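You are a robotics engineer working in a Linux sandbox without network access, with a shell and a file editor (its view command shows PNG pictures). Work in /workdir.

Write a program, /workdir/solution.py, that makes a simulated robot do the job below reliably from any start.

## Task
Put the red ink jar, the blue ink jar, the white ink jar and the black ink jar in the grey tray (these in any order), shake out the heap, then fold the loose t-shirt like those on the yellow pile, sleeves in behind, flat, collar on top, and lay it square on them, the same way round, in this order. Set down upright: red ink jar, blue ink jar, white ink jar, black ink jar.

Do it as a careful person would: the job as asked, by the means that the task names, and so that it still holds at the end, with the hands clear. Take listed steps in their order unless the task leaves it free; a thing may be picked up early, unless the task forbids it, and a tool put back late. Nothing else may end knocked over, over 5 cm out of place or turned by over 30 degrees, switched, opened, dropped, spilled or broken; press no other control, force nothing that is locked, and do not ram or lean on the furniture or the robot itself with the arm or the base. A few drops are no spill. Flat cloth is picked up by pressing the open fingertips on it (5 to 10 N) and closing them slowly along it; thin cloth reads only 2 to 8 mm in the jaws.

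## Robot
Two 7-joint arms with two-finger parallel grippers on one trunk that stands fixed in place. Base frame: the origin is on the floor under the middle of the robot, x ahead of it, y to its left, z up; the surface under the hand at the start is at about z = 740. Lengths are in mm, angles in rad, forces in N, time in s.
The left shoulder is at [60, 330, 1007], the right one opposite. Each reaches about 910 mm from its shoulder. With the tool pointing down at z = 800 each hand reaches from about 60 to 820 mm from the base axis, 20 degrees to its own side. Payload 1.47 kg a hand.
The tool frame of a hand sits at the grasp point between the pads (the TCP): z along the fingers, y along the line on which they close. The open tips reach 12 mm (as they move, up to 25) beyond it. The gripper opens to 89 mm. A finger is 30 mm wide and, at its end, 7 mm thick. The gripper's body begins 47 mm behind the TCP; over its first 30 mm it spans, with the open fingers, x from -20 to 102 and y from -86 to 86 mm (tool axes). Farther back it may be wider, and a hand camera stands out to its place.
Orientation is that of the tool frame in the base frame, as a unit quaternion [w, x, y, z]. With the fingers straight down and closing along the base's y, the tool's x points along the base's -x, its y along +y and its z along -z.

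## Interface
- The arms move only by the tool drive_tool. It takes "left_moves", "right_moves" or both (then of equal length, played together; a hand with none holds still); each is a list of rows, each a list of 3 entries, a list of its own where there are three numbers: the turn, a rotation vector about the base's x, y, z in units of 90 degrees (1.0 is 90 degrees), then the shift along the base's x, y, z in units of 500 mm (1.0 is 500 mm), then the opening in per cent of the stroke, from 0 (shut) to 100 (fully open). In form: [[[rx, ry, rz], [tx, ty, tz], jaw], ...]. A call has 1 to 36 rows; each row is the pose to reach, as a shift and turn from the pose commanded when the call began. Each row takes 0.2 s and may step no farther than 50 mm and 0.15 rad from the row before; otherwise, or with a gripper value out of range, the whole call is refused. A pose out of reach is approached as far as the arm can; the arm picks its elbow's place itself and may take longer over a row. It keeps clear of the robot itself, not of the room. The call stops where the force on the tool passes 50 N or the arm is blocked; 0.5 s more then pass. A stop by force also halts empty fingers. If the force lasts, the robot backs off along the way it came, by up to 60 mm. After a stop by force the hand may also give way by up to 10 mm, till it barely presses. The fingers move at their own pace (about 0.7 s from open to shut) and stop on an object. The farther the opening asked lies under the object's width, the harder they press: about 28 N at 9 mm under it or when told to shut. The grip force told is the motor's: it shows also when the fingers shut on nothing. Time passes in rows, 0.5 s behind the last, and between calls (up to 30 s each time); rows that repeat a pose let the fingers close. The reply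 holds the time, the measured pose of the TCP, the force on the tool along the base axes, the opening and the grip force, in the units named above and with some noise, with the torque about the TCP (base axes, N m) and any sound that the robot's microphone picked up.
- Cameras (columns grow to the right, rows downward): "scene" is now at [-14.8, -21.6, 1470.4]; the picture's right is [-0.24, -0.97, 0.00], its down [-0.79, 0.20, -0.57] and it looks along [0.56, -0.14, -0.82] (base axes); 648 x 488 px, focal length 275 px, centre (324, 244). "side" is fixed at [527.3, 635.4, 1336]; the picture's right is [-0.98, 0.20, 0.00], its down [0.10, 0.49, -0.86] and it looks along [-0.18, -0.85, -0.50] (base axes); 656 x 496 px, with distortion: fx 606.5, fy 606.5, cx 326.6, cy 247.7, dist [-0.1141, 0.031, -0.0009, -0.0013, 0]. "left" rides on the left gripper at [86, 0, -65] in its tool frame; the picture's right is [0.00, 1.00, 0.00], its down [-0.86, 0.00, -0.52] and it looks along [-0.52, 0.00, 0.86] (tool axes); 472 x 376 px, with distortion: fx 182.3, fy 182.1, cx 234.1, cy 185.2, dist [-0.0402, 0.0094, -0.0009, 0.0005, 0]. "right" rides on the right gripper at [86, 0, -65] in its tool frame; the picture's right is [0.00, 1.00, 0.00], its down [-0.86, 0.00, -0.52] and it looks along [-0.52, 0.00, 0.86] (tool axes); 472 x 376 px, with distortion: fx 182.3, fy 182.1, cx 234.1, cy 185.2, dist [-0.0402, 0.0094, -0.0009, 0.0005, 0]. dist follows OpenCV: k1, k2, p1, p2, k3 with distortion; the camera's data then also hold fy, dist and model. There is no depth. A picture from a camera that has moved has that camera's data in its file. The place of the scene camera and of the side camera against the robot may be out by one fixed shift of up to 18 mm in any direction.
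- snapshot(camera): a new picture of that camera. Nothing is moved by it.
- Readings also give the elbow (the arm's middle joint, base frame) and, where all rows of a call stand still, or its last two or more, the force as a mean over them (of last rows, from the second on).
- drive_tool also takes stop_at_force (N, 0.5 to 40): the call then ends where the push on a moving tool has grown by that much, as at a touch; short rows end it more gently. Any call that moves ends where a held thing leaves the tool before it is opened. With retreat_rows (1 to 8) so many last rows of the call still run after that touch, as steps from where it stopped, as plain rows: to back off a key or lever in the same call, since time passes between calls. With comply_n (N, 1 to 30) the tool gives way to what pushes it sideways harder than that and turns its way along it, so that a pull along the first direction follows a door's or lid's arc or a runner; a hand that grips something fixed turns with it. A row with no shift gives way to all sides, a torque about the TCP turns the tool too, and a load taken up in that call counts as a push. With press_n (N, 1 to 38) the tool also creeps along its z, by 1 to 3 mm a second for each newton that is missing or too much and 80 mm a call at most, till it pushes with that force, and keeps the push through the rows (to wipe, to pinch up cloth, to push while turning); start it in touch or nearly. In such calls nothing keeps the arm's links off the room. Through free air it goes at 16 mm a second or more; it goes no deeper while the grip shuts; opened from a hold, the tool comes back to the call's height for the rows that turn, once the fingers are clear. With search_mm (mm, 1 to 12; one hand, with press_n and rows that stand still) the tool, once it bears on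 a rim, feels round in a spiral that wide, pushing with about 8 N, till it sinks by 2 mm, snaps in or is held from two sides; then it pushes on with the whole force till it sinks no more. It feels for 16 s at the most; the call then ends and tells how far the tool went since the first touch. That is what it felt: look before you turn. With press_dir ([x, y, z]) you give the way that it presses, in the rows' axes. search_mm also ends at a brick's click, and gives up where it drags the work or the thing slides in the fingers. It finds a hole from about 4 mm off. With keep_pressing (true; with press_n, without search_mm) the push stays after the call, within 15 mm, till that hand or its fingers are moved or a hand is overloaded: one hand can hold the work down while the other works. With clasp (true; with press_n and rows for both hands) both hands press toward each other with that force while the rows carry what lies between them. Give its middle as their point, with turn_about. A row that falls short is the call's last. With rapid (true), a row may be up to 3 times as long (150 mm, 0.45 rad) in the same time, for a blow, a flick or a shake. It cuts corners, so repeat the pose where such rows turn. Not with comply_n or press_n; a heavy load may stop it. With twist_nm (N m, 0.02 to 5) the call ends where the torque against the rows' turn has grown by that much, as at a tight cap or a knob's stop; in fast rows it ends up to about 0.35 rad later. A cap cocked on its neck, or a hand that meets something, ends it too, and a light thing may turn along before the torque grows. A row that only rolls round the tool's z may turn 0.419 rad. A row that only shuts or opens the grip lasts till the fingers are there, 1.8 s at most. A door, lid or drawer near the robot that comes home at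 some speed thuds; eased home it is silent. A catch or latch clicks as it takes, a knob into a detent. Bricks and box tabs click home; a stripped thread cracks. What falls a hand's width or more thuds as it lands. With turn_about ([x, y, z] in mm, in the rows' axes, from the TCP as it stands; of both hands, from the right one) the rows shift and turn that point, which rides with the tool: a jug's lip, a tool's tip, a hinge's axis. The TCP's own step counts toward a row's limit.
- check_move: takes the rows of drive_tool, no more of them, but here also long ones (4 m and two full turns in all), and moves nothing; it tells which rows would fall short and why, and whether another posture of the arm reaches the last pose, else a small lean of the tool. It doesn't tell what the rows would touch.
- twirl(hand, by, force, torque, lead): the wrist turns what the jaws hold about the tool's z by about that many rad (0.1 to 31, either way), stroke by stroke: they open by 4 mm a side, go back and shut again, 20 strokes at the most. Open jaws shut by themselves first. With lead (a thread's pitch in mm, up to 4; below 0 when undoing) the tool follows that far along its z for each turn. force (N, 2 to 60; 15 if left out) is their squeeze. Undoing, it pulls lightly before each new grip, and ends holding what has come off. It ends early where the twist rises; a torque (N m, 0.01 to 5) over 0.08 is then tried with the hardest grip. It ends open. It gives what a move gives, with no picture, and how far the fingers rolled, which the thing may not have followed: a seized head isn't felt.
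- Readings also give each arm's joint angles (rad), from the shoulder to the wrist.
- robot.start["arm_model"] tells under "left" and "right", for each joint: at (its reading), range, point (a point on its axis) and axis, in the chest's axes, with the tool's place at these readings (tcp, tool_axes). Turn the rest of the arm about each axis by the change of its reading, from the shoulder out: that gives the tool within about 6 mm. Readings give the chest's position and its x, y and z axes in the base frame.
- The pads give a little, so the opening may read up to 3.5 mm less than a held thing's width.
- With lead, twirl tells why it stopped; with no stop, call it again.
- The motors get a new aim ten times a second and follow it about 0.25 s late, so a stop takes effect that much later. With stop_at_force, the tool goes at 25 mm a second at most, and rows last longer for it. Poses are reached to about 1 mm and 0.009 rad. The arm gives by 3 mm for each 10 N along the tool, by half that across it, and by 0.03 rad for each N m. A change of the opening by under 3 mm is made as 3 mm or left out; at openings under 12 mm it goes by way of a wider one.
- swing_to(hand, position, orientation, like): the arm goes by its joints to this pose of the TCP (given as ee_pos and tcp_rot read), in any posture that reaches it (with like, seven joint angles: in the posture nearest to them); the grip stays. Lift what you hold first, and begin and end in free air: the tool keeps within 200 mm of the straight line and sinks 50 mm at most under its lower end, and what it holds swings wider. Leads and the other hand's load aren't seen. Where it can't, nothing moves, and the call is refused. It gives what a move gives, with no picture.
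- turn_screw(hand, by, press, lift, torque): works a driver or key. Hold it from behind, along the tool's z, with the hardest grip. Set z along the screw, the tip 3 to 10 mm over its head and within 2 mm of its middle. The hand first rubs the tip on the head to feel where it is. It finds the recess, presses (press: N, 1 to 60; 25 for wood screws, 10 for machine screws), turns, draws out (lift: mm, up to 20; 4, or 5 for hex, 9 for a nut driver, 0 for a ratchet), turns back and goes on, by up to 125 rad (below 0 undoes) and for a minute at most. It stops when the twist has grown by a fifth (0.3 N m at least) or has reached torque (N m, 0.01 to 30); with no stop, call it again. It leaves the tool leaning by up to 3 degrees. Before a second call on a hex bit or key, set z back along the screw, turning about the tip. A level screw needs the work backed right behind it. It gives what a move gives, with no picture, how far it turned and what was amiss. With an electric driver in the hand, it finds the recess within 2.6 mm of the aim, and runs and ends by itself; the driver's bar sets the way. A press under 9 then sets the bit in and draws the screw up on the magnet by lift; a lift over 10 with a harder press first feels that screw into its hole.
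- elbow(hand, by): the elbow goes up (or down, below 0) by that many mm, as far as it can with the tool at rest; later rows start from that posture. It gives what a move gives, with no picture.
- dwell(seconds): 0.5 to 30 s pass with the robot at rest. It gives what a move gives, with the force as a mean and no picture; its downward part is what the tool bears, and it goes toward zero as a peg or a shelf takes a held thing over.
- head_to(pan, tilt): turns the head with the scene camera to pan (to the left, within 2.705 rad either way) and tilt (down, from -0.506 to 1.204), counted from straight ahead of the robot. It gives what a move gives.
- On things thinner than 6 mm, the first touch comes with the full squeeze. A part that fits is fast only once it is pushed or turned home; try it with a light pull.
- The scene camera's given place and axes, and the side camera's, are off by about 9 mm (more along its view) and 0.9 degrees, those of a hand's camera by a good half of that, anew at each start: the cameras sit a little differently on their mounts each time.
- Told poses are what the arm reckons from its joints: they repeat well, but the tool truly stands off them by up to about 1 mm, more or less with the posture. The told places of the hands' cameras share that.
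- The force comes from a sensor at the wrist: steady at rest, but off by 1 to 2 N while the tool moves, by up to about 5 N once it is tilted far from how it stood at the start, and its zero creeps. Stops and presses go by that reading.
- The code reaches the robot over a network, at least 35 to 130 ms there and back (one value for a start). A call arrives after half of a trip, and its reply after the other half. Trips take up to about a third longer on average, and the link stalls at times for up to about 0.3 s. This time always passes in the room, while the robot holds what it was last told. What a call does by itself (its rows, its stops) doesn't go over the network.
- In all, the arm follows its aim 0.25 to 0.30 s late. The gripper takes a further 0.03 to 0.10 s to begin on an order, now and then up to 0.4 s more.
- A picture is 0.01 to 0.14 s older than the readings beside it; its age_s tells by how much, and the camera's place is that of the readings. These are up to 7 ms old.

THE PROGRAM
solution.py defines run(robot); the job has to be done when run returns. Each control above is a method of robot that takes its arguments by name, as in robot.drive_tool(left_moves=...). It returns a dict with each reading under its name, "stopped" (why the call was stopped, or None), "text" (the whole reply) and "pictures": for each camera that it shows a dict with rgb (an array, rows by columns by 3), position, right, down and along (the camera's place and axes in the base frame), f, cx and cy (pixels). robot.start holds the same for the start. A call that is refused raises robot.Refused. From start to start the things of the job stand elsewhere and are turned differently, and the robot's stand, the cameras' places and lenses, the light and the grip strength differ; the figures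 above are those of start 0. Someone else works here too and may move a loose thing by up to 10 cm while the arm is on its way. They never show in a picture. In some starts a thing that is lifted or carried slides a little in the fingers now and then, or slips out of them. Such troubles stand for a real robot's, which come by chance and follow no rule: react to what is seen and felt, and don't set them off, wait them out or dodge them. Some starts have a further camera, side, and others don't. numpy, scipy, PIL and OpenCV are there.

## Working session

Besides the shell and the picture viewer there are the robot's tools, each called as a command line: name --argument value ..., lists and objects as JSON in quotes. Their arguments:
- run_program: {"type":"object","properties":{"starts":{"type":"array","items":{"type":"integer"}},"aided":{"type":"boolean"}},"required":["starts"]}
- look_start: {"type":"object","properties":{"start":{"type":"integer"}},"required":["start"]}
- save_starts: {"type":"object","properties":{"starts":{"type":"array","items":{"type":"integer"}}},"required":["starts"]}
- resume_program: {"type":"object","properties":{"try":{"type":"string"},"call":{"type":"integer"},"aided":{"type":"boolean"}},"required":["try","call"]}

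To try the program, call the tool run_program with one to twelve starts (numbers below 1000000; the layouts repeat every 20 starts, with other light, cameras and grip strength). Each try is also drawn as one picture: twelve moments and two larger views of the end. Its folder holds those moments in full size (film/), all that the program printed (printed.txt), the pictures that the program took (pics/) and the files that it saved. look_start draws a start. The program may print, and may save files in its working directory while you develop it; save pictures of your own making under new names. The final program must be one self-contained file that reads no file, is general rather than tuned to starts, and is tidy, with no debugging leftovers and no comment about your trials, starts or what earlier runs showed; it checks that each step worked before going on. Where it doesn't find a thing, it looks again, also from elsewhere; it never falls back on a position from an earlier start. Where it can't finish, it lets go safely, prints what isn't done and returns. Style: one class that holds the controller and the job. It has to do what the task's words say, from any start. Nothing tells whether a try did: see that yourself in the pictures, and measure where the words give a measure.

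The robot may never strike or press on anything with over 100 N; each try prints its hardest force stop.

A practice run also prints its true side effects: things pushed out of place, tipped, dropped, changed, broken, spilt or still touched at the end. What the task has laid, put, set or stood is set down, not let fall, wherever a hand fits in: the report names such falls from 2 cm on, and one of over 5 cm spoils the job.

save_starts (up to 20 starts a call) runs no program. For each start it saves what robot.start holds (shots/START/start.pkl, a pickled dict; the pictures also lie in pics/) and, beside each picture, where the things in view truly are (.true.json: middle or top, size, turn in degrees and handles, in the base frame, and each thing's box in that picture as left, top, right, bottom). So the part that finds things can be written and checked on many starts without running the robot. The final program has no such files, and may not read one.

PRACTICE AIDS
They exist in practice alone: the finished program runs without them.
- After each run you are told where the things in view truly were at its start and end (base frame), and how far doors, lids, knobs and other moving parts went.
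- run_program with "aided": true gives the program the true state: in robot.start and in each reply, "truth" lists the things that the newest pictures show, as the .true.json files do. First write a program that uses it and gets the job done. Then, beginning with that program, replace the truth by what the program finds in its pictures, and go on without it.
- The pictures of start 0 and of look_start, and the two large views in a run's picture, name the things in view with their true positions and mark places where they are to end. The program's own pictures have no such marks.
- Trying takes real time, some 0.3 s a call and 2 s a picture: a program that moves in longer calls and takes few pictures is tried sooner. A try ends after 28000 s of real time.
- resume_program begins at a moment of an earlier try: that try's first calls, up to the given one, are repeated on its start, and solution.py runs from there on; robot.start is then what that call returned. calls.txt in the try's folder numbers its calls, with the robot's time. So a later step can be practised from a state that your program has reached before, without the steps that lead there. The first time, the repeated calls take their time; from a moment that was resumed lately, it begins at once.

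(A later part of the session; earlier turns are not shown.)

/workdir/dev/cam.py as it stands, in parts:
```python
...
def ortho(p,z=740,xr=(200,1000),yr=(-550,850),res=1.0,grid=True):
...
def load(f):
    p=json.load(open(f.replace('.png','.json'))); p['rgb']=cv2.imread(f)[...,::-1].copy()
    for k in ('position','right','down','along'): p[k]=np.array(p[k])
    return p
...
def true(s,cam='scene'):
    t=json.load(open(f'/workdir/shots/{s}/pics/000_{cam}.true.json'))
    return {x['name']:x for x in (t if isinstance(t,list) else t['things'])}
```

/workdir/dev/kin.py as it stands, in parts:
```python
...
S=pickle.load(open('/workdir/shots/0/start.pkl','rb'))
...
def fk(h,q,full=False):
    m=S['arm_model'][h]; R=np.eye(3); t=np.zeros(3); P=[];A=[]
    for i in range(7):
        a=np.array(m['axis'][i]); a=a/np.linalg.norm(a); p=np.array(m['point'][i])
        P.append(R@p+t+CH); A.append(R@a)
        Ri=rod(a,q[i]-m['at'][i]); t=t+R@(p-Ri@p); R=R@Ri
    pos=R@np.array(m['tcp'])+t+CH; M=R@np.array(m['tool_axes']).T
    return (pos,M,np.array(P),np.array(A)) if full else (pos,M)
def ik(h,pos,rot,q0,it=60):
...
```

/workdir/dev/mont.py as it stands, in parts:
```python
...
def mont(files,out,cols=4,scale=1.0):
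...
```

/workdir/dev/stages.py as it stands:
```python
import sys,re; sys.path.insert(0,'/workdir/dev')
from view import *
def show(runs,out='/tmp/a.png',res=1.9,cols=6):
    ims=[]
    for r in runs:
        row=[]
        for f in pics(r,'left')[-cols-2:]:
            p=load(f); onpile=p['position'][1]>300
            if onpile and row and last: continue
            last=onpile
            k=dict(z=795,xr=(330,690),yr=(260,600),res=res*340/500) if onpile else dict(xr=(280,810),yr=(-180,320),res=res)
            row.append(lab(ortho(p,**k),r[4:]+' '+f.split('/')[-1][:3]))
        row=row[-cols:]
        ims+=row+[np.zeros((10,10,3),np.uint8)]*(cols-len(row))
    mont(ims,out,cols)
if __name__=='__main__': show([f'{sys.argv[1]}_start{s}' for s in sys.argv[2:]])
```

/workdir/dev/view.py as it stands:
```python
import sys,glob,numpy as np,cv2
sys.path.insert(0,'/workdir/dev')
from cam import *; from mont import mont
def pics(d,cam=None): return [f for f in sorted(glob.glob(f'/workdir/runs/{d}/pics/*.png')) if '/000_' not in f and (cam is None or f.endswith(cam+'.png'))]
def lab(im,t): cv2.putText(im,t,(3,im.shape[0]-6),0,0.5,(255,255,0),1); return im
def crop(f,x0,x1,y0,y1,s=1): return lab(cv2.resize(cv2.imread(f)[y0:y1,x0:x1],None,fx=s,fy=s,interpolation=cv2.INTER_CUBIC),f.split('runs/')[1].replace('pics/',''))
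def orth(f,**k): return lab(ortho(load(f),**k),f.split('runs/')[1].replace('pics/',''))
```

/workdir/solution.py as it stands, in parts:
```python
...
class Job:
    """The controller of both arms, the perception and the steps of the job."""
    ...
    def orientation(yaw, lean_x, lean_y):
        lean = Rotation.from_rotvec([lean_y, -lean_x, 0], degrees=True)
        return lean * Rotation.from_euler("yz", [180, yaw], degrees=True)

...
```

View /tmp/a.png

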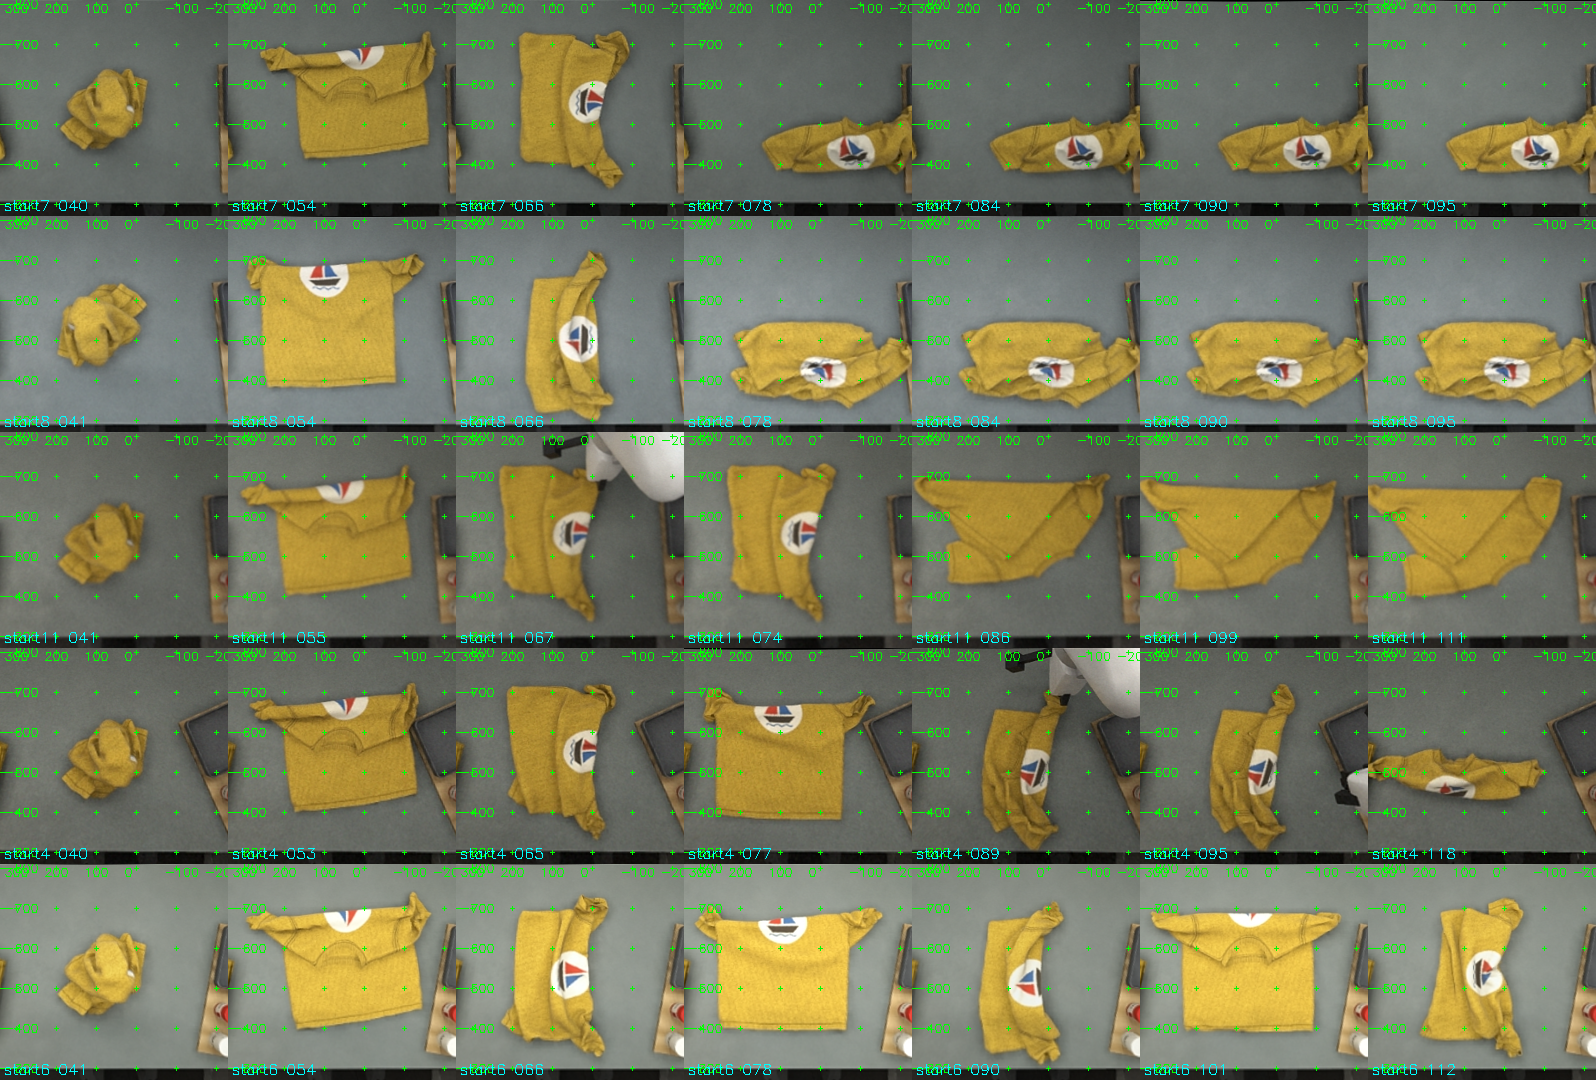

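```bash
cd /workdir; grep -h SHORT runs/010_start{4,11,6,7,8}/log.txt | sed -e "s/'//g; s/\.0\([],} ]\)/\1/g; s/, /,/g; s/  */ /g; s/ w[0-9]*\]/]/" | cut -c1-330 | awk 'NR<=28'; python dev/stages.py 010 2 9
```

```text
[8.3] touch<feel_table SHORT | L [351,228,764,180,0,0] F[-0.1,0.2,1.3] o0 g19.3 want [350,230,737,180,0,0] stopped in row 10 (left hand): the force on the tool changed by as much as was asked; the commanded pose now lies on the rows line,as far along as t 
[11.7] touch<feel_table SHORT | R [350,-41,764,180,0,0] F[0,0,1.1] o0 g22.9 want [350,-40,737,180,0,0] stopped in row 10 (right hand): the force on the tool changed by as much as was asked; the commanded pose now lies on the rows line,as far along as 
[21.4] touch<measure_pile SHORT | L [500,429,805,180,0,0] F[0,0.2,0] o0 g20.2 want [501,428,774,180,0,0] stopped in row 13 (left hand): the force on the tool changed by as much as was asked; the commanded pose now lies on the rows line,as far along as t 
[50.1] stretch_by_ends<spread_by_ends SHORT | L [520,292,1044,180,0,0] F[0.2,-3.1,-0.3] o3.3 g27.8 want [520,345,1044,180,0,0] | R [519,-122,1043,180,0,0] F[0,3.3,-0.5] o5.3 g27.5 want [520,-175,1044,180,0,0] stopped in row 22 (right hand): the force on the tool changed by as much as was asked; the commanded pose now lies on the
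[70.7] stretch_by_ends<spread_by_ends SHORT | L [520,286,1045,180,0,0] F[-0.1,-3.6,-0.3] o4.3 g28.7 want [520,345,1044,180,0,0] | R [521,-117,1045,180,0,0] F[0.1,4,-0.8] o5 g28 want [520,-175,1044,180,0,0] stopped in row 8 (left hand): the force on the tool changed by as much as was asked; the commanded pose now lies on the rows
[90.8] stretch_by_ends<spread_by_ends SHORT | L [520,288,1044,180,0,0] F[0,-3,-0.5] o3.6 g28 want [520,345,1044,180,0,0] | R [517,-119,1032,180,0,0] F[0.2,3.6,-0.5] o4.3 g27.6 want [520,-175,1044,180,0,0] stopped in row 11 (left hand): the force on the tool changed by as much as was asked; the commanded pose now lies on the rows
[109] stretch_by_ends<spread_by_ends SHORT | L [520,292,1044,180,0,0] F[-0.1,-3.1,-0.2] o3.6 g28.3 want [520,345,1044,180,0,0] | R [520,-120,1043,180,0,0] F[0.3,3.6,-0.2] o4 g20.8 want [520,-175,1044,180,0,0] stopped in row 8 (right hand): the force on the tool changed by as much as was asked; the commanded pose now lies on the 
[115.4] look_from<look_at_shirt SHORT | L [345,2,859,270,0,0] F[-0.2,0.3,0] o29.7 g0 want [478,85,1189,180,11,0] | R [704,-2,838,270,1,0] F[0.1,0,-0.1] o30 g0 want [430,-250,999,180,0,0] time_s: 115.4 left_ee_pos: [344.7,1.6,859] left_tcp_rot: [-0.003,0.706,0.708,-0.003] left_ft_force: [-0.2,0.3,0] left_ft_torque: [-0.04,-0.03,0
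[122.1] pinch<take_edge SHORT | L [532,66,1115,157,8,-2] F[-0.2,0.3,0.1] o71.9 g0.1 want [693,10,782,87,0,-8] | R [577,8,857,209,0,0] F[-0.2,0.2,-0.2] o32.7 g0 want [320,29,781,87,0,0] time_s: 122.1 left_ee_pos: [531.9,66.3,1115.1] left_tcp_rot: [0.006,0.977,-0.199,0.071] left_ft_force: [-0.2,0.3,0.1] left_ft_torque: [-0.04,-0.0
[125.4] look_from<look_at_shirt SHORT | L [507,73,1185,168,10,-1] F[-0.1,0.2,0] o88.8 g0 want [478,85,1189,180,11,0] | R [511,-94,963,197,2,0] F[0.1,0.1,-0.6] o30 g0 want [430,-250,999,180,0,0] stopped in row 4 (right hand): the arm was blocked (forearm on something outside); the commanded pose is now the measured one 
[138] stretch_by_ends<spread_by_ends SHORT | L [520,315,1044,180,0,0] F[-0.1,-1.8,-0.2] o2.6 g28.2 want [520,345,1044,180,0,0] | R [516,-134,1047,181,0,0] F[0.2,3.3,-0.6] o4.3 g27.8 want [520,-175,1044,180,0,0] stopped in row 14 (right hand): the arm was blocked (forearm on something outside); the commanded pose is now the measu
[139.4] spread_by_ends<shake_out SHORT | L [514,315,1050,180,0,0] F[-0.8,-0.8,2] o2.6 g27.7 want [675,284,774,180,0,0] | R [508,-127,1053,182,-1,1] F[-1.7,3.2,2.2] o4.3 g27.6 want [675,-114,774,180,0,0] stopped in row 2 (right hand): the arm was blocked; the commanded pose is now the measured one 
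[140.8] let_go<spread_by_ends SHORT | L [515,318,1048,180,0,0] F[-0.1,0.6,-0.2] o29.7 g0 want [514,330,1115,180,0,0] | R [506,-123,1055,183,0,2] F[0.2,0.4,-0.1] o30.4 g0 want [508,-142,1119,182,-1,1] stopped in row 2 (right hand): the arm was blocked (forearm on something outside); the commanded pose is now the measured one 
[141.8] look_from<look_at_shirt SHORT | L [514,363,1025,186,-3,-1] F[0.7,14,-8.3] o88.4 g0.1 want [478,85,1189,180,11,0] | R [503,-120,1055,184,0,2] F[-1.6,2.5,1.4] o30.4 g0 want [430,-250,999,180,0,0] stopped in row 3 (right hand): the arm was blocked (forearm on something outside); the commanded pose is now the measured one 
[142.5] look_from<look_at_shirt SHORT | L [514,294,1059,178,1,0] F[1,2.4,-0.6] o88.4 g0 want [478,85,1189,180,11,0] stopped in row 1 (right hand): the arm was blocked (forearm on something outside); the commanded pose is now the measured one 
[143.6] pinch<take_edge SHORT | L [510,297,1043,178,0,0] F[0.8,2.1,-5.2] o44.9 g0.1 want [485,320,780,179,0,0] | R [501,-115,1046,184,1,1] F[1.8,1.3,-0.2] o45.5 g0.1 want [475,-80,780,179,0,0] stopped in row 2 (right hand): the arm was blocked; the commanded pose is now the measured one 
[146.1] look_from<look_at_shirt SHORT | L [512,274,1122,181,2,-1] F[2.6,9.9,-4.9] o88.4 g0.1 want [478,85,1189,180,11,0] | R [481,-129,1094,184,1,1] F[-2.7,1.5,1.7] o29.7 g0.1 want [430,-250,999,180,0,0] stopped in row 3 (right hand): the arm was blocked (forearm on something outside); the commanded pose is now the measured one 
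[146.6] look_from<look_at_shirt SHORT | L [502,234,1139,177,4,-1] F[0.6,2.2,-1] o88.8 g0.1 want [478,85,1189,180,11,0] stopped in row 1 (right hand): the arm was blocked (forearm on something outside); the commanded pose is now the measured one 
[147.7] pinch<take_edge SHORT | L [504,239,1130,177,4,-1] F[2.6,2.2,-8.4] o45.2 g0.1 want [487,319,780,182,0,0] | R [483,-125,1092,184,2,1] F[1.1,0.6,1.5] o44.9 g0.1 want [500,-77,780,182,0,0] stopped in row 2 (right hand): the arm was blocked (forearm on something outside); the commanded pose is now the measured one 
[150.9] look_from<look_at_shirt SHORT | L [497,193,1199,177,6,-1] F[-1.7,-6.5,-0.1] o88.8 g0.1 want [478,85,1189,180,11,0] | R [465,-138,1128,186,2,1] F[-0.1,-0.3,0.7] o29.7 g0 want [430,-250,999,180,0,0] stopped in row 3 (right hand): the arm was blocked (forearm on something outside); the commanded pose is now the measured one
[154] pinch<take_edge SHORT | L [479,94,1181,180,11,1] F[1.4,-0.9,-2.5] o59.1 g0 want [488,319,780,182,0,0] | R [464,-133,1127,186,3,1] F[-2.7,2.7,2.8] o39.9 g0.1 want [501,-75,780,182,0,0] stopped in row 2 (right hand): the arm was blocked (forearm on something outside); the commanded pose is now the measured one 
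[158.2] look_from<look_at_shirt SHORT | L [479,91,1234,180,11,0] F[0.1,0.1,0] o88.8 g0 want [478,85,1189,180,11,0] | R [456,-152,1152,185,3,0] F[1,-0.4,0.3] o30 g0.1 want [430,-250,999,180,0,0] stopped in row 3 (right hand): the arm was blocked (forearm on something outside); the commanded pose is now the measured one 
[159.4] look_from<look_at_shirt SHORT | L [479,92,1234,180,11,0] F[0.1,0.1,-0.2] o88.8 g0.1 want [478,85,1189,180,11,0] stopped in row 1 (right hand): the arm was blocked (forearm on something outside); the commanded pose is now the measured one 
[160.6] pinch<take_edge SHORT | L [481,108,1214,181,10,1] F[0.9,2.3,-0.1] o73.9 g0.1 want [489,319,780,182,0,0] | R [457,-144,1141,186,3,0] F[0.8,0.3,0] o34.6 g0.1 want [500,-75,780,182,0,0] stopped in row 1 (right hand): the arm was blocked; the commanded pose is now the measured one 
[163.5] look_from<look_at_shirt SHORT | L [478,97,1259,180,10,0] F[0.2,0,-0.1] o88.8 g0 want [478,85,1189,180,11,0] | R [447,-159,1161,186,2,-1] F[-0.3,0.2,0.1] o30 g0 want [430,-250,999,180,0,0] stopped in row 3 (right hand): the arm was blocked (forearm on something outside); the commanded pose is now the measured one 
[165.8] pinch<take_edge SHORT | L [479,87,1185,180,11,0] F[2.9,1.8,0.8] o59.7 g0.1 want [488,319,780,182,0,0] | R [449,-155,1159,186,3,-1] F[0,0.8,0] o39.9 g0 want [501,-75,780,182,0,0] stopped in row 2 (right hand): the arm was blocked (forearm on something outside); the commanded pose is now the measured one 
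[169.8] look_from<look_at_shirt SHORT | L [475,84,1238,180,11,0] F[0.1,0.4,-0.2] o88.8 g0 want [478,85,1189,180,11,0] | R [443,-171,1175,185,2,-2] F[-0.1,0.3,-0.1] o30 g0 want [430,-250,999,180,0,0] stopped in row 3 (right hand): the arm was blocked (forearm on something outside); the commanded pose is now the measured one 
[172.3] pinch<take_edge SHORT | L [478,91,1176,180,11,0] F[-0.5,-0.8,0] o60.1 g0.1 want [488,319,780,182,0,0] | R [444,-163,1167,185,3,-2] F[0.1,-0.1,0.1] o40.3 g0 want [501,-75,780,182,0,0] stopped in row 2 (right hand): the arm was blocked; the commanded pose is now the measured one 
```

View /tmp/a.png

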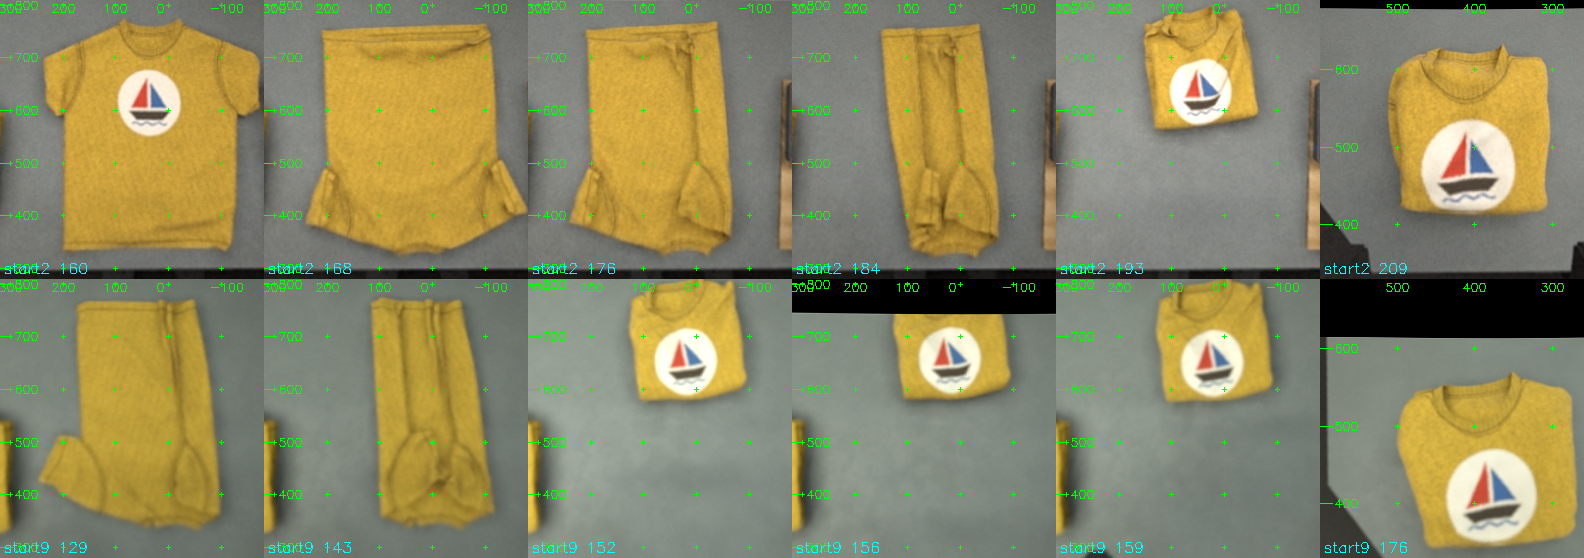

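```bash
cd /workdir/dev; cat > /tmp/t.py <<'E'
import sys; sys.path.insert(0,'/workdir/dev'); sys.path.insert(0,'/workdir')
import os; os.makedirs('/tmp/mock',exist_ok=True); os.chdir('/tmp/mock')
from kin import *
from solution import Job
np.set_printoptions(suppress=True,precision=2)
for h in ('left','right'):
    print(h,np.array(S['arm_model'][h]['range']).T, np.array(S['arm_model'][h]['axis']).round(2).tolist())
for h,p,yaw,lean in (('left',(430,340,1000),180,(0,0)),('right',(430,-250,1000),180,(0,0)),('left',(478,85,1189),180,(11,0)),('left',(480,340,1000),180,(0,0)),('right',(480,-250,1000),180,(0,0)),('right',(375,0,765),270,(0,0)),('left',(375,0,765),90,(0,0)),('right',(680,0,765),180,(0,0))):
    s=330 if h=='left' else -330
    az=np.arctan2(p[1]-s,p[0]-60)
    q,e1,e2=ik(h,np.array(p,float),Job.orientation(yaw,*lean),[-az,0.1,0,1.5,0,1.5,az-np.radians(yaw-180)*0+0],200)
    print(h,p,yaw,q,round(e1,1),round(e2,3),fk(h,q,True)[2][3].round())
E
python /tmp/t.py; grep -n "elbow" /workdir/runs/010_start4/calls.txt | head -3; head -c 1500 /workdir/runs/010_start4/calls.txt
```

```text
left [[-3.05 -2.02 -3.05 -0.05 -3.05 -1.66 -3.05]
 [ 3.05  2.06  3.05  3.16  3.05  3.11  3.05]] [[0.0, 0.0, -1.0], [0.43, 0.9, 0.0], [-0.13, 0.06, -0.99], [0.64, 0.77, -0.04], [-0.77, 0.64, 0.04], [0.64, 0.77, 0.0], [0.0, -0.0, 1.0]]
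right [[-3.05 -2.02 -3.05 -0.05 -3.05 -1.66 -3.05]
 [ 3.05  2.06  3.05  3.16  3.05  3.11  3.05]] [[0.0, 0.0, 1.0], [0.88, 0.48, 0.0], [-0.3, 0.55, 0.78], [0.37, 0.82, -0.43], [0.88, -0.46, -0.11], [0.47, 0.88, 0.0], [0.0, 0.0, -1.0]]
left (430, 340, 1000) 180 [-0.03 -0.36 -0.    2.3  -0.    1.2  -0.03] 0.0 0.0 [   7.  329. 1300.]
right (430, -250, 1000) 180 [-0.01 -0.33  0.2   2.28  0.07  1.19  0.15] 0.0 0.0 [  13. -319. 1301.]
left (478, 85, 1189) 180 [ 0.57 -0.05  0.01  1.5  -0.1   1.53  0.58] 0.0 0.0 [  92.  309. 1302.]
left (480, 340, 1000) 180 [-0.02 -0.18  0.    2.14  0.    1.18 -0.02] 0.0 0.0 [  58.  330. 1305.]
right (480, -250, 1000) 180 [-0.   -0.16  0.18  2.12  0.03  1.18  0.16] 0.0 0.0 [  63. -321. 1305.]
right (375, 0, 765) 270 [-1.02 -1.58  1.55  2.18  1.57  1.59  3.05] 1.1 1.595 [ -48.  -52. 1005.]
left (375, 0, 765) 90 [ 0.81  0.32 -0.    2.3   0.    0.53 -0.76] 0.0 0.0 [ 157.  228. 1269.]
right (680, 0, 765) 180 [ 0.3   1.13  0.39  0.92 -0.39  1.15  0.64] 0.1 0.0 [ 327. -226. 1087.]
1 1.2 s head_to
2 4.6 s drive_tool
3 5.8 s drive_tool
4 8.3 s drive_tool
5 9.1 s drive_tool
6 11.7 s drive_tool
7 13.3 s drive_tool
8 14.8 s drive_tool
9 16.4 s drive_tool
10 16.4 s snapshot
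11 18.2 s drive_tool
12 21.4 s drive_tool
13 22.2 s drive_tool
14 24.1 s drive_tool
15 24.9 s drive_tool
16 24.9 s snapshot
17 26.4 s drive_tool
18 27.2 s drive_tool
19 27.2 s snapshot
20 28.6 s drive_tool
21 29.4 s drive_tool
22 29.4 s snapshot
23 31.1 s drive_tool
24 31.9 s drive_tool
25 31.9 s snapshot
26 33.5 s drive_tool
27 34.3 s drive_tool
28 34.3 s snapshot
29 36.1 s drive_tool
30 36.9 s drive_tool
31 36.9 s snapshot
32 38.4 s drive_tool
33 39.2 s drive_tool
34 39.2 s snapshot
35 40.9 s drive_tool
36 43.4 s drive_tool
37 45.1 s drive_tool
38 50.1 s drive_tool
39 50.2 s snapshot
40 54.8 s drive_tool
41 56.9 s drive_tool
42 59.4 s drive_tool
43 61.0 s drive_tool
44 61.0 s snapshot
45 63.6 s drive_tool
46 66.0 s drive_tool
47 68.5 s drive_tool
48 70.7 s drive_tool
49 74.5 s drive_tool
50 75.9 s drive_tool
51 79.1 s drive_tool
52 79.8 s drive_tool
53 79.9 s snapshot
54 82.8 s drive_tool
55 85.1 s drive_tool
56 88.1 s drive_tool
57 90.8 s drive_tool
58 95.3 s drive_tool
59 97.5 s drive_tool
60 99.0 s drive_tool
61 99.8 s drive_tool
62 99.8 s snapshot
63 102.2 s drive_tool
64 104.5 s drive_tool
65 106.8 s drive_tool
66 109.0 s drive_tool
67 112.1 s drive_tool
68 113.8 s drive_tool
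69 115.4 s drive_tool
70 118.6 s drive_tool
71 118.6 s snapshot
72 122.1 s drive_tool
73 123.6 s drive_tool
```

```bash
cd /workdir; ls runs | sed 's/_start.*//' | sort | uniq -c | tr '\n' ' '; ls -d runs/008*; cat > /tmp/t.py <<'E'
import sys; sys.path.insert(0,'/workdir/dev')
from view import *
ims=[]
for r in sorted(glob.glob('/workdir/runs/008_*')):
    r=r.split('/')[-1]
    fs=[f for f in pics(r,'right') if load(f)['position'][2]>1070]
    print(r,len(pics(r,'right')),len(fs))
    for f in (fs[0],fs[len(fs)//2]) if fs else []:
        ims.append(lab(ortho(load(f),z=774,xr=(280,720),yr=(-480,-60),res=1.5,grid=False),r[4:]+' '+f.split('/')[-1][:3]))
mont(ims,'/tmp/a.png',6)
E
python /tmp/t.py; python -c "
import sys; sys.path.insert(0,'/workdir/dev')
from cam import *
for s in range(20):
    t=true(s); t.update(true(s,'right')); 
    print(s,[ (k.split()[0],np.round(v['centre'][:2]).astype(int).tolist()) for k,v in t.items() if 'jar' in k], [(np.round(v['centre'][:2]).astype(int).tolist(),v.get('yaw')) for k,v in t.items() if 'tray' in k])
"
```

```text
      1 002       1 003       4 004       3 005       8 006       8 007       8 008      12 009      12 010 runs/008_start0
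runs/008_start1
runs/008_start2
runs/008_start3
runs/008_start4
runs/008_start5
runs/008_start6
runs/008_start8
008_start0 30 14
008_start1 30 14
008_start2 30 14
008_start3 33 17
008_start4 21 10
008_start5 30 14
008_start6 15 7
008_start8 30 14Traceback (most recent call last):
  File "<string>", line 6, in <module>
    print(s,[ (k.split()[0],np.round(v['centre'][:2]).astype(int).tolist()) for k,v in t.items() if 'jar' in k], [(np.round(v['centre'][:2]).astype(int).tolist(),v.get('yaw')) for k,v in t.items() if 'tray' in k])
                                     ~^^^^^^^^^^
KeyError: 'centre'
```

View /tmp/a.png

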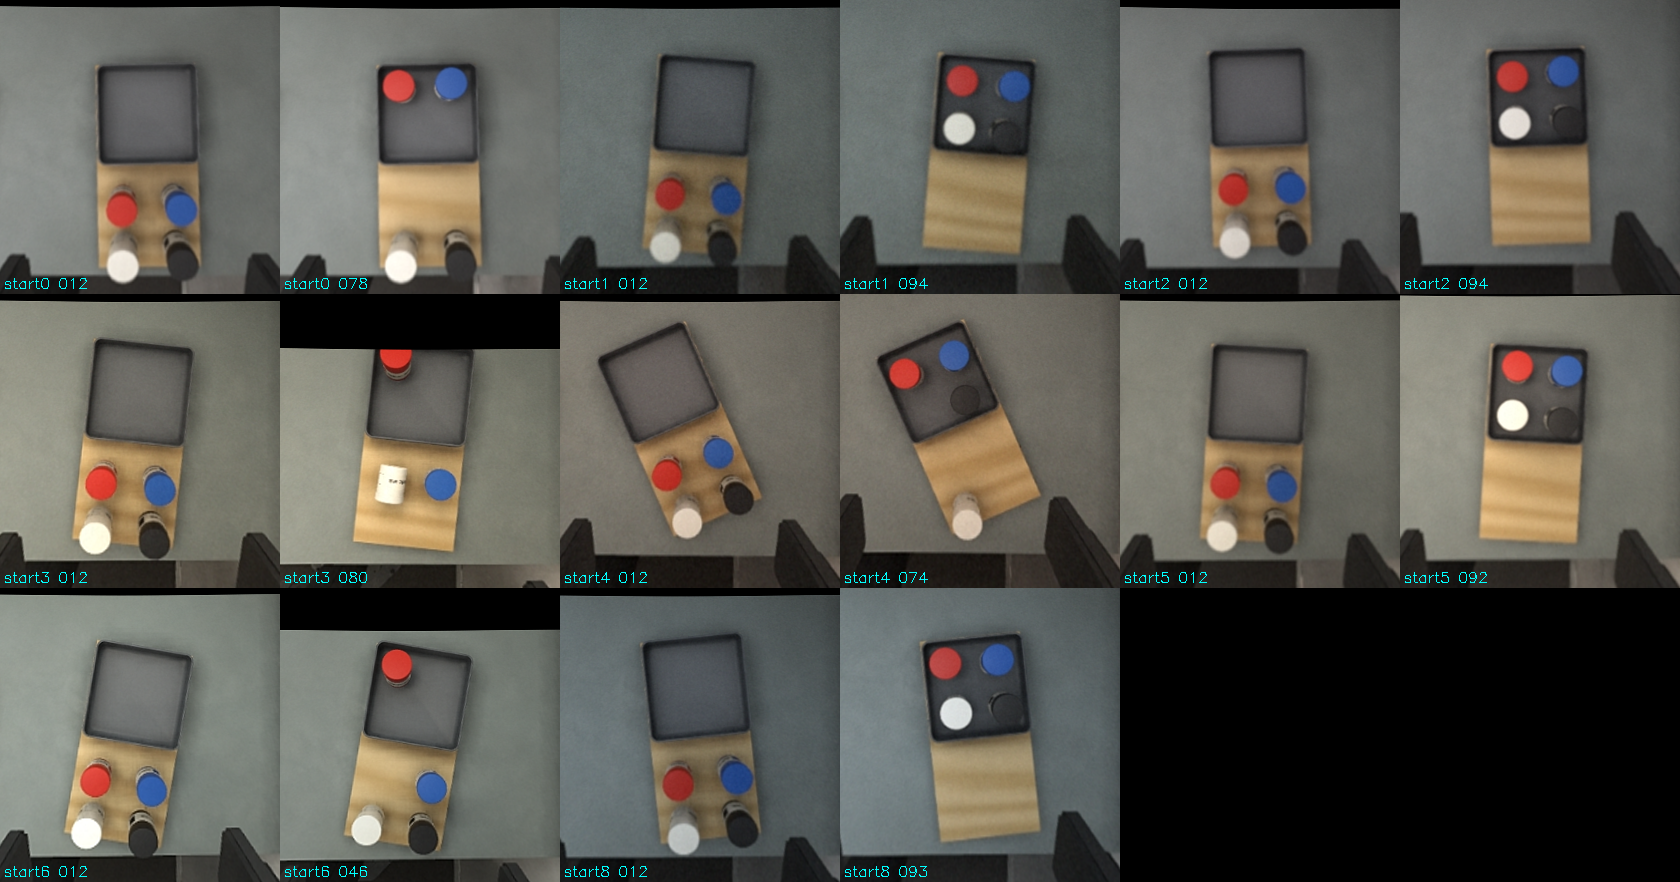

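```bash
cd /workdir; python - <<'E'
import sys; sys.path.insert(0,'/workdir/dev')
from cam import *
for s in range(20):
    t=true(s); t.update(true(s,'right')); 
    print(s,[ (k.split()[0],np.round(v['centre'][:2]).astype(int).tolist()) for k,v in t.items() if 'jar' in k and 'centre' in v], [(k,np.round(v.get('centre',v.get('top'))[:2]).astype(int).tolist(),v.get('yaw')) for k,v in t.items() if 'tray' in k])
print(t.keys())
E
grep -h "carry_jar" runs/008_start{0,1}/log.txt | sed -e "s/'//g; s/\.0\([],} ]\)/\1/g; s/, /,/g; s/  */ /g; s/ w[0-9]*\]/]/" | cut -c1-130 | head -24
```

```text
0 [('red', [425, -236]), ('blue', [427, -316]), ('white', [353, -237]), ('black', [355, -317]), ('jar', [476, -275])] [('jar tray', [556, -273], -89.0), ('grey tray', [556, -273], -89.0)]
1 [('red', [438, -223]), ('blue', [431, -303]), ('white', [366, -217]), ('black', [359, -297]), ('jar', [484, -267])] [('jar tray', [564, -274], -95.0), ('grey tray', [564, -274], -95.0)]
2 [('red', [446, -232]), ('blue', [448, -312]), ('white', [374, -234]), ('black', [376, -314]), ('jar', [497, -270])] [('jar tray', [577, -268], -88.0), ('grey tray', [577, -268], -88.0)]
3 [('red', [442, -215]), ('blue', [434, -294]), ('white', [371, -207]), ('black', [363, -287]), ('jar', [488, -259])] [('jar tray', [568, -267], -96.0), ('grey tray', [568, -267], -96.0)]
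4 [('red', [450, -224]), ('blue', [483, -297]), ('white', [385, -254]), ('black', [418, -327]), ('jar', [512, -240])] [('jar tray', [585, -207], -66.0), ('grey tray', [585, -207], -66.0)]
5 [('red', [446, -219]), ('blue', [441, -298]), ('white', [374, -214]), ('black', [369, -294]), ('jar', [493, -261])] [('jar tray', [573, -266], -93.0), ('grey tray', [573, -266], -93.0)]
6 [('red', [443, -209]), ('blue', [429, -288]), ('white', [372, -196]), ('black', [358, -275]), ('jar', [485, -257])] [('jar tray', [564, -271], -100.0), ('grey tray', [564, -271], -100.0)]
7 [('red', [437, -247]), ('blue', [440, -327]), ('white', [365, -249]), ('black', [368, -329]), ('jar', [489, -285])] [('jar tray', [569, -283], -88.0), ('grey tray', [569, -283], -88.0)]
8 [('red', [437, -246]), ('blue', [445, -326]), ('white', [365, -254]), ('black', [374, -333]), ('jar', [491, -281])] [('jar tray', [570, -272], -84.0), ('grey tray', [570, -272], -84.0)]
9 [('red', [395, -291]), ('blue', [403, -370]), ('white', [323, -298]), ('black', [332, -378]), ('jar', [449, -326])] [('jar tray', [528, -317], -84.0), ('grey tray', [528, -317], -84.0)]
10 [('red', [446, -243]), ('blue', [461, -321]), ('white', [375, -257]), ('black', [391, -335]), ('jar', [503, -273])] [('jar tray', [581, -257], -79.0), ('grey tray', [581, -257], -79.0)]
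11 [('red', [442, -227]), ('blue', [447, -306]), ('white', [370, -231]), ('black', [375, -311]), ('jar', [495, -263])] [('jar tray', [574, -258], -86.0), ('grey tray', [574, -258], -86.0)]
12 [('red', [443, -224]), ('blue', [452, -304]), ('white', [372, -232]), ('black', [380, -311]), ('jar', [497, -259])] [('jar tray', [577, -251], -84.0), ('grey tray', [577, -251], -84.0)]
13 [('red', [435, -222]), ('blue', [432, -302]), ('white', [363, -219]), ('black', [360, -299]), ('jar', [483, -264])] [('jar tray', [563, -268], -92.0), ('grey tray', [563, -268], -92.0)]
14 [('red', [446, -252]), ('blue', [449, -332]), ('white', [374, -254]), ('black', [377, -334]), ('jar', [498, -290])] [('jar tray', [578, -287], -88.0), ('grey tray', [578, -287], -88.0)]
15 [('red', [438, -229]), ('blue', [445, -309]), ('white', [366, -236]), ('black', [374, -316]), ('jar', [491, -264])] [('jar tray', [571, -257], -85.0), ('grey tray', [571, -257], -85.0)]
16 [('red', [450, -195]), ('blue', [454, -275]), ('white', [378, -199]), ('black', [382, -279]), ('jar', [502, -232])] [('jar tray', [582, -228], -87.0), ('grey tray', [582, -228], -87.0)]
17 [('red', [447, -234]), ('blue', [447, -314]), ('white', [375, -235]), ('black', [375, -315]), ('jar', [497, -274])] [('jar tray', [577, -273], -90.0), ('grey tray', [577, -273], -90.0)]
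18 [('red', [429, -246]), ('blue', [427, -326]), ('white', [357, -244]), ('black', [355, -324]), ('jar', [478, -287])] [('jar tray', [558, -289], -91.0), ('grey tray', [558, -289], -91.0)]
19 [('red', [449, -207]), ('blue', [457, -286]), ('white', [377, -214]), ('black', [386, -294]), ('jar', [503, -241])] [('jar tray', [582, -233], -84.0), ('grey tray', [582, -233], -84.0)]
dict_keys(['red ink jar', 'jar tray', 'blue ink jar', 'white ink jar', 'black ink jar', 'yellow t-shirt', 'jar board', 'grey tray'])
[37] carry_jar<put_jars_in_tray ok | R [422,-237,864,225,0,0] F[0,0,-0.2] o65.5 g0.2 
[38.6] carry_jar<put_jars_in_tray ok | R [423,-240,797,225,0,0] F[0.1,0.1,-0.1] o65.5 g0.1 
[39.8] carry_jar<put_jars_in_tray ok | R [423,-240,797,225,0,0] F[0,0.3,0.4] o41 g27.7 
[42.2] carry_jar<put_jars_in_tray ok | R [590,-239,812,225,0,0] F[-0.3,0,-1.3] o41 g28.4 
[44] carry_jar<put_jars_in_tray SHORT | R [590,-239,801,225,0,0] F[0,0.1,-0.2] o41 g28.1 want [590,-239,787,225,0,0] stopped in ro
[45.1] carry_jar<put_jars_in_tray ok | R [590,-239,801,225,0,0] F[-0.1,-0.1,-0.3] o58 g0.1 
[46] carry_jar<put_jars_in_tray ok | R [590,-238,846,225,0,0] F[0.1,-0.2,-0.5] o58 g0 
[50.5] carry_jar<put_jars_in_tray ok | R [424,-318,864,225,0,0] F[0,0,-0.2] o65.5 g0 
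[52] carry_jar<put_jars_in_tray ok | R [425,-320,797,225,0,0] F[0.1,0.2,-0.1] o65.5 g0 
[53.3] carry_jar<put_jars_in_tray ok | R [425,-320,797,225,0,0] F[-0.1,0.1,0.3] o41.8 g27.7 
[55.9] carry_jar<put_jars_in_tray ok | R [592,-308,812,225,0,0] F[-0.1,0.2,-1] o41.8 g27.7 
[57.7] carry_jar<put_jars_in_tray SHORT | R [593,-308,801,225,0,0] F[0,0,-0.1] o41.8 g28.1 want [593,-308,787,225,0,0] stopped in 
[58.7] carry_jar<put_jars_in_tray ok | R [593,-308,801,225,0,0] F[0,0.1,-0.1] o58 g0 
[59.7] carry_jar<put_jars_in_tray ok | R [593,-307,846,225,0,0] F[-0.2,0.1,-0.1] o58 g0.2 
[65.5] carry_jar<put_jars_in_tray ok | R [354,-318,864,140,0,0] F[0.1,0.1,-0.1] o65.5 g0 
[71.4] carry_jar<put_jars_in_tray ok | R [355,-318,864,145,0,0] F[0.1,0.1,-0.1] o66.2 g0 
[77.1] carry_jar<put_jars_in_tray ok | R [356,-318,864,145,0,0] F[0,-0.2,-0.2] o66.2 g0 
[81.5] carry_jar<put_jars_in_tray ok | R [355,-318,864,145,0,0] F[-0.1,0,0.2] o65.9 g0 
[85.8] carry_jar<put_jars_in_tray ok | R [355,-318,863,145,0,0] F[0.2,-0.3,-0.3] o65.9 g0.1 
[91.8] carry_jar<put_jars_in_tray ok | R [355,-318,864,145,0,0] F[-0.1,-0.2,0] o65.9 g0 
[96.3] carry_jar<put_jars_in_tray ok | R [355,-318,863,145,0,0] F[0,0,-0.2] o65.9 g0 
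[102] carry_jar<put_jars_in_tray ok | R [354,-318,864,145,0,0] F[0.3,-0.1,0.2] o66.2 g0 
[107.3] carry_jar<put_jars_in_tray ok | R [355,-318,864,145,0,0] F[-0.1,-0.1,-0.2] o65.5 g0 
[113] carry_jar<put_jars_in_tray ok | R [356,-318,864,145,0,0] F[-0.4,0,0] o65.5 g0.1 
```

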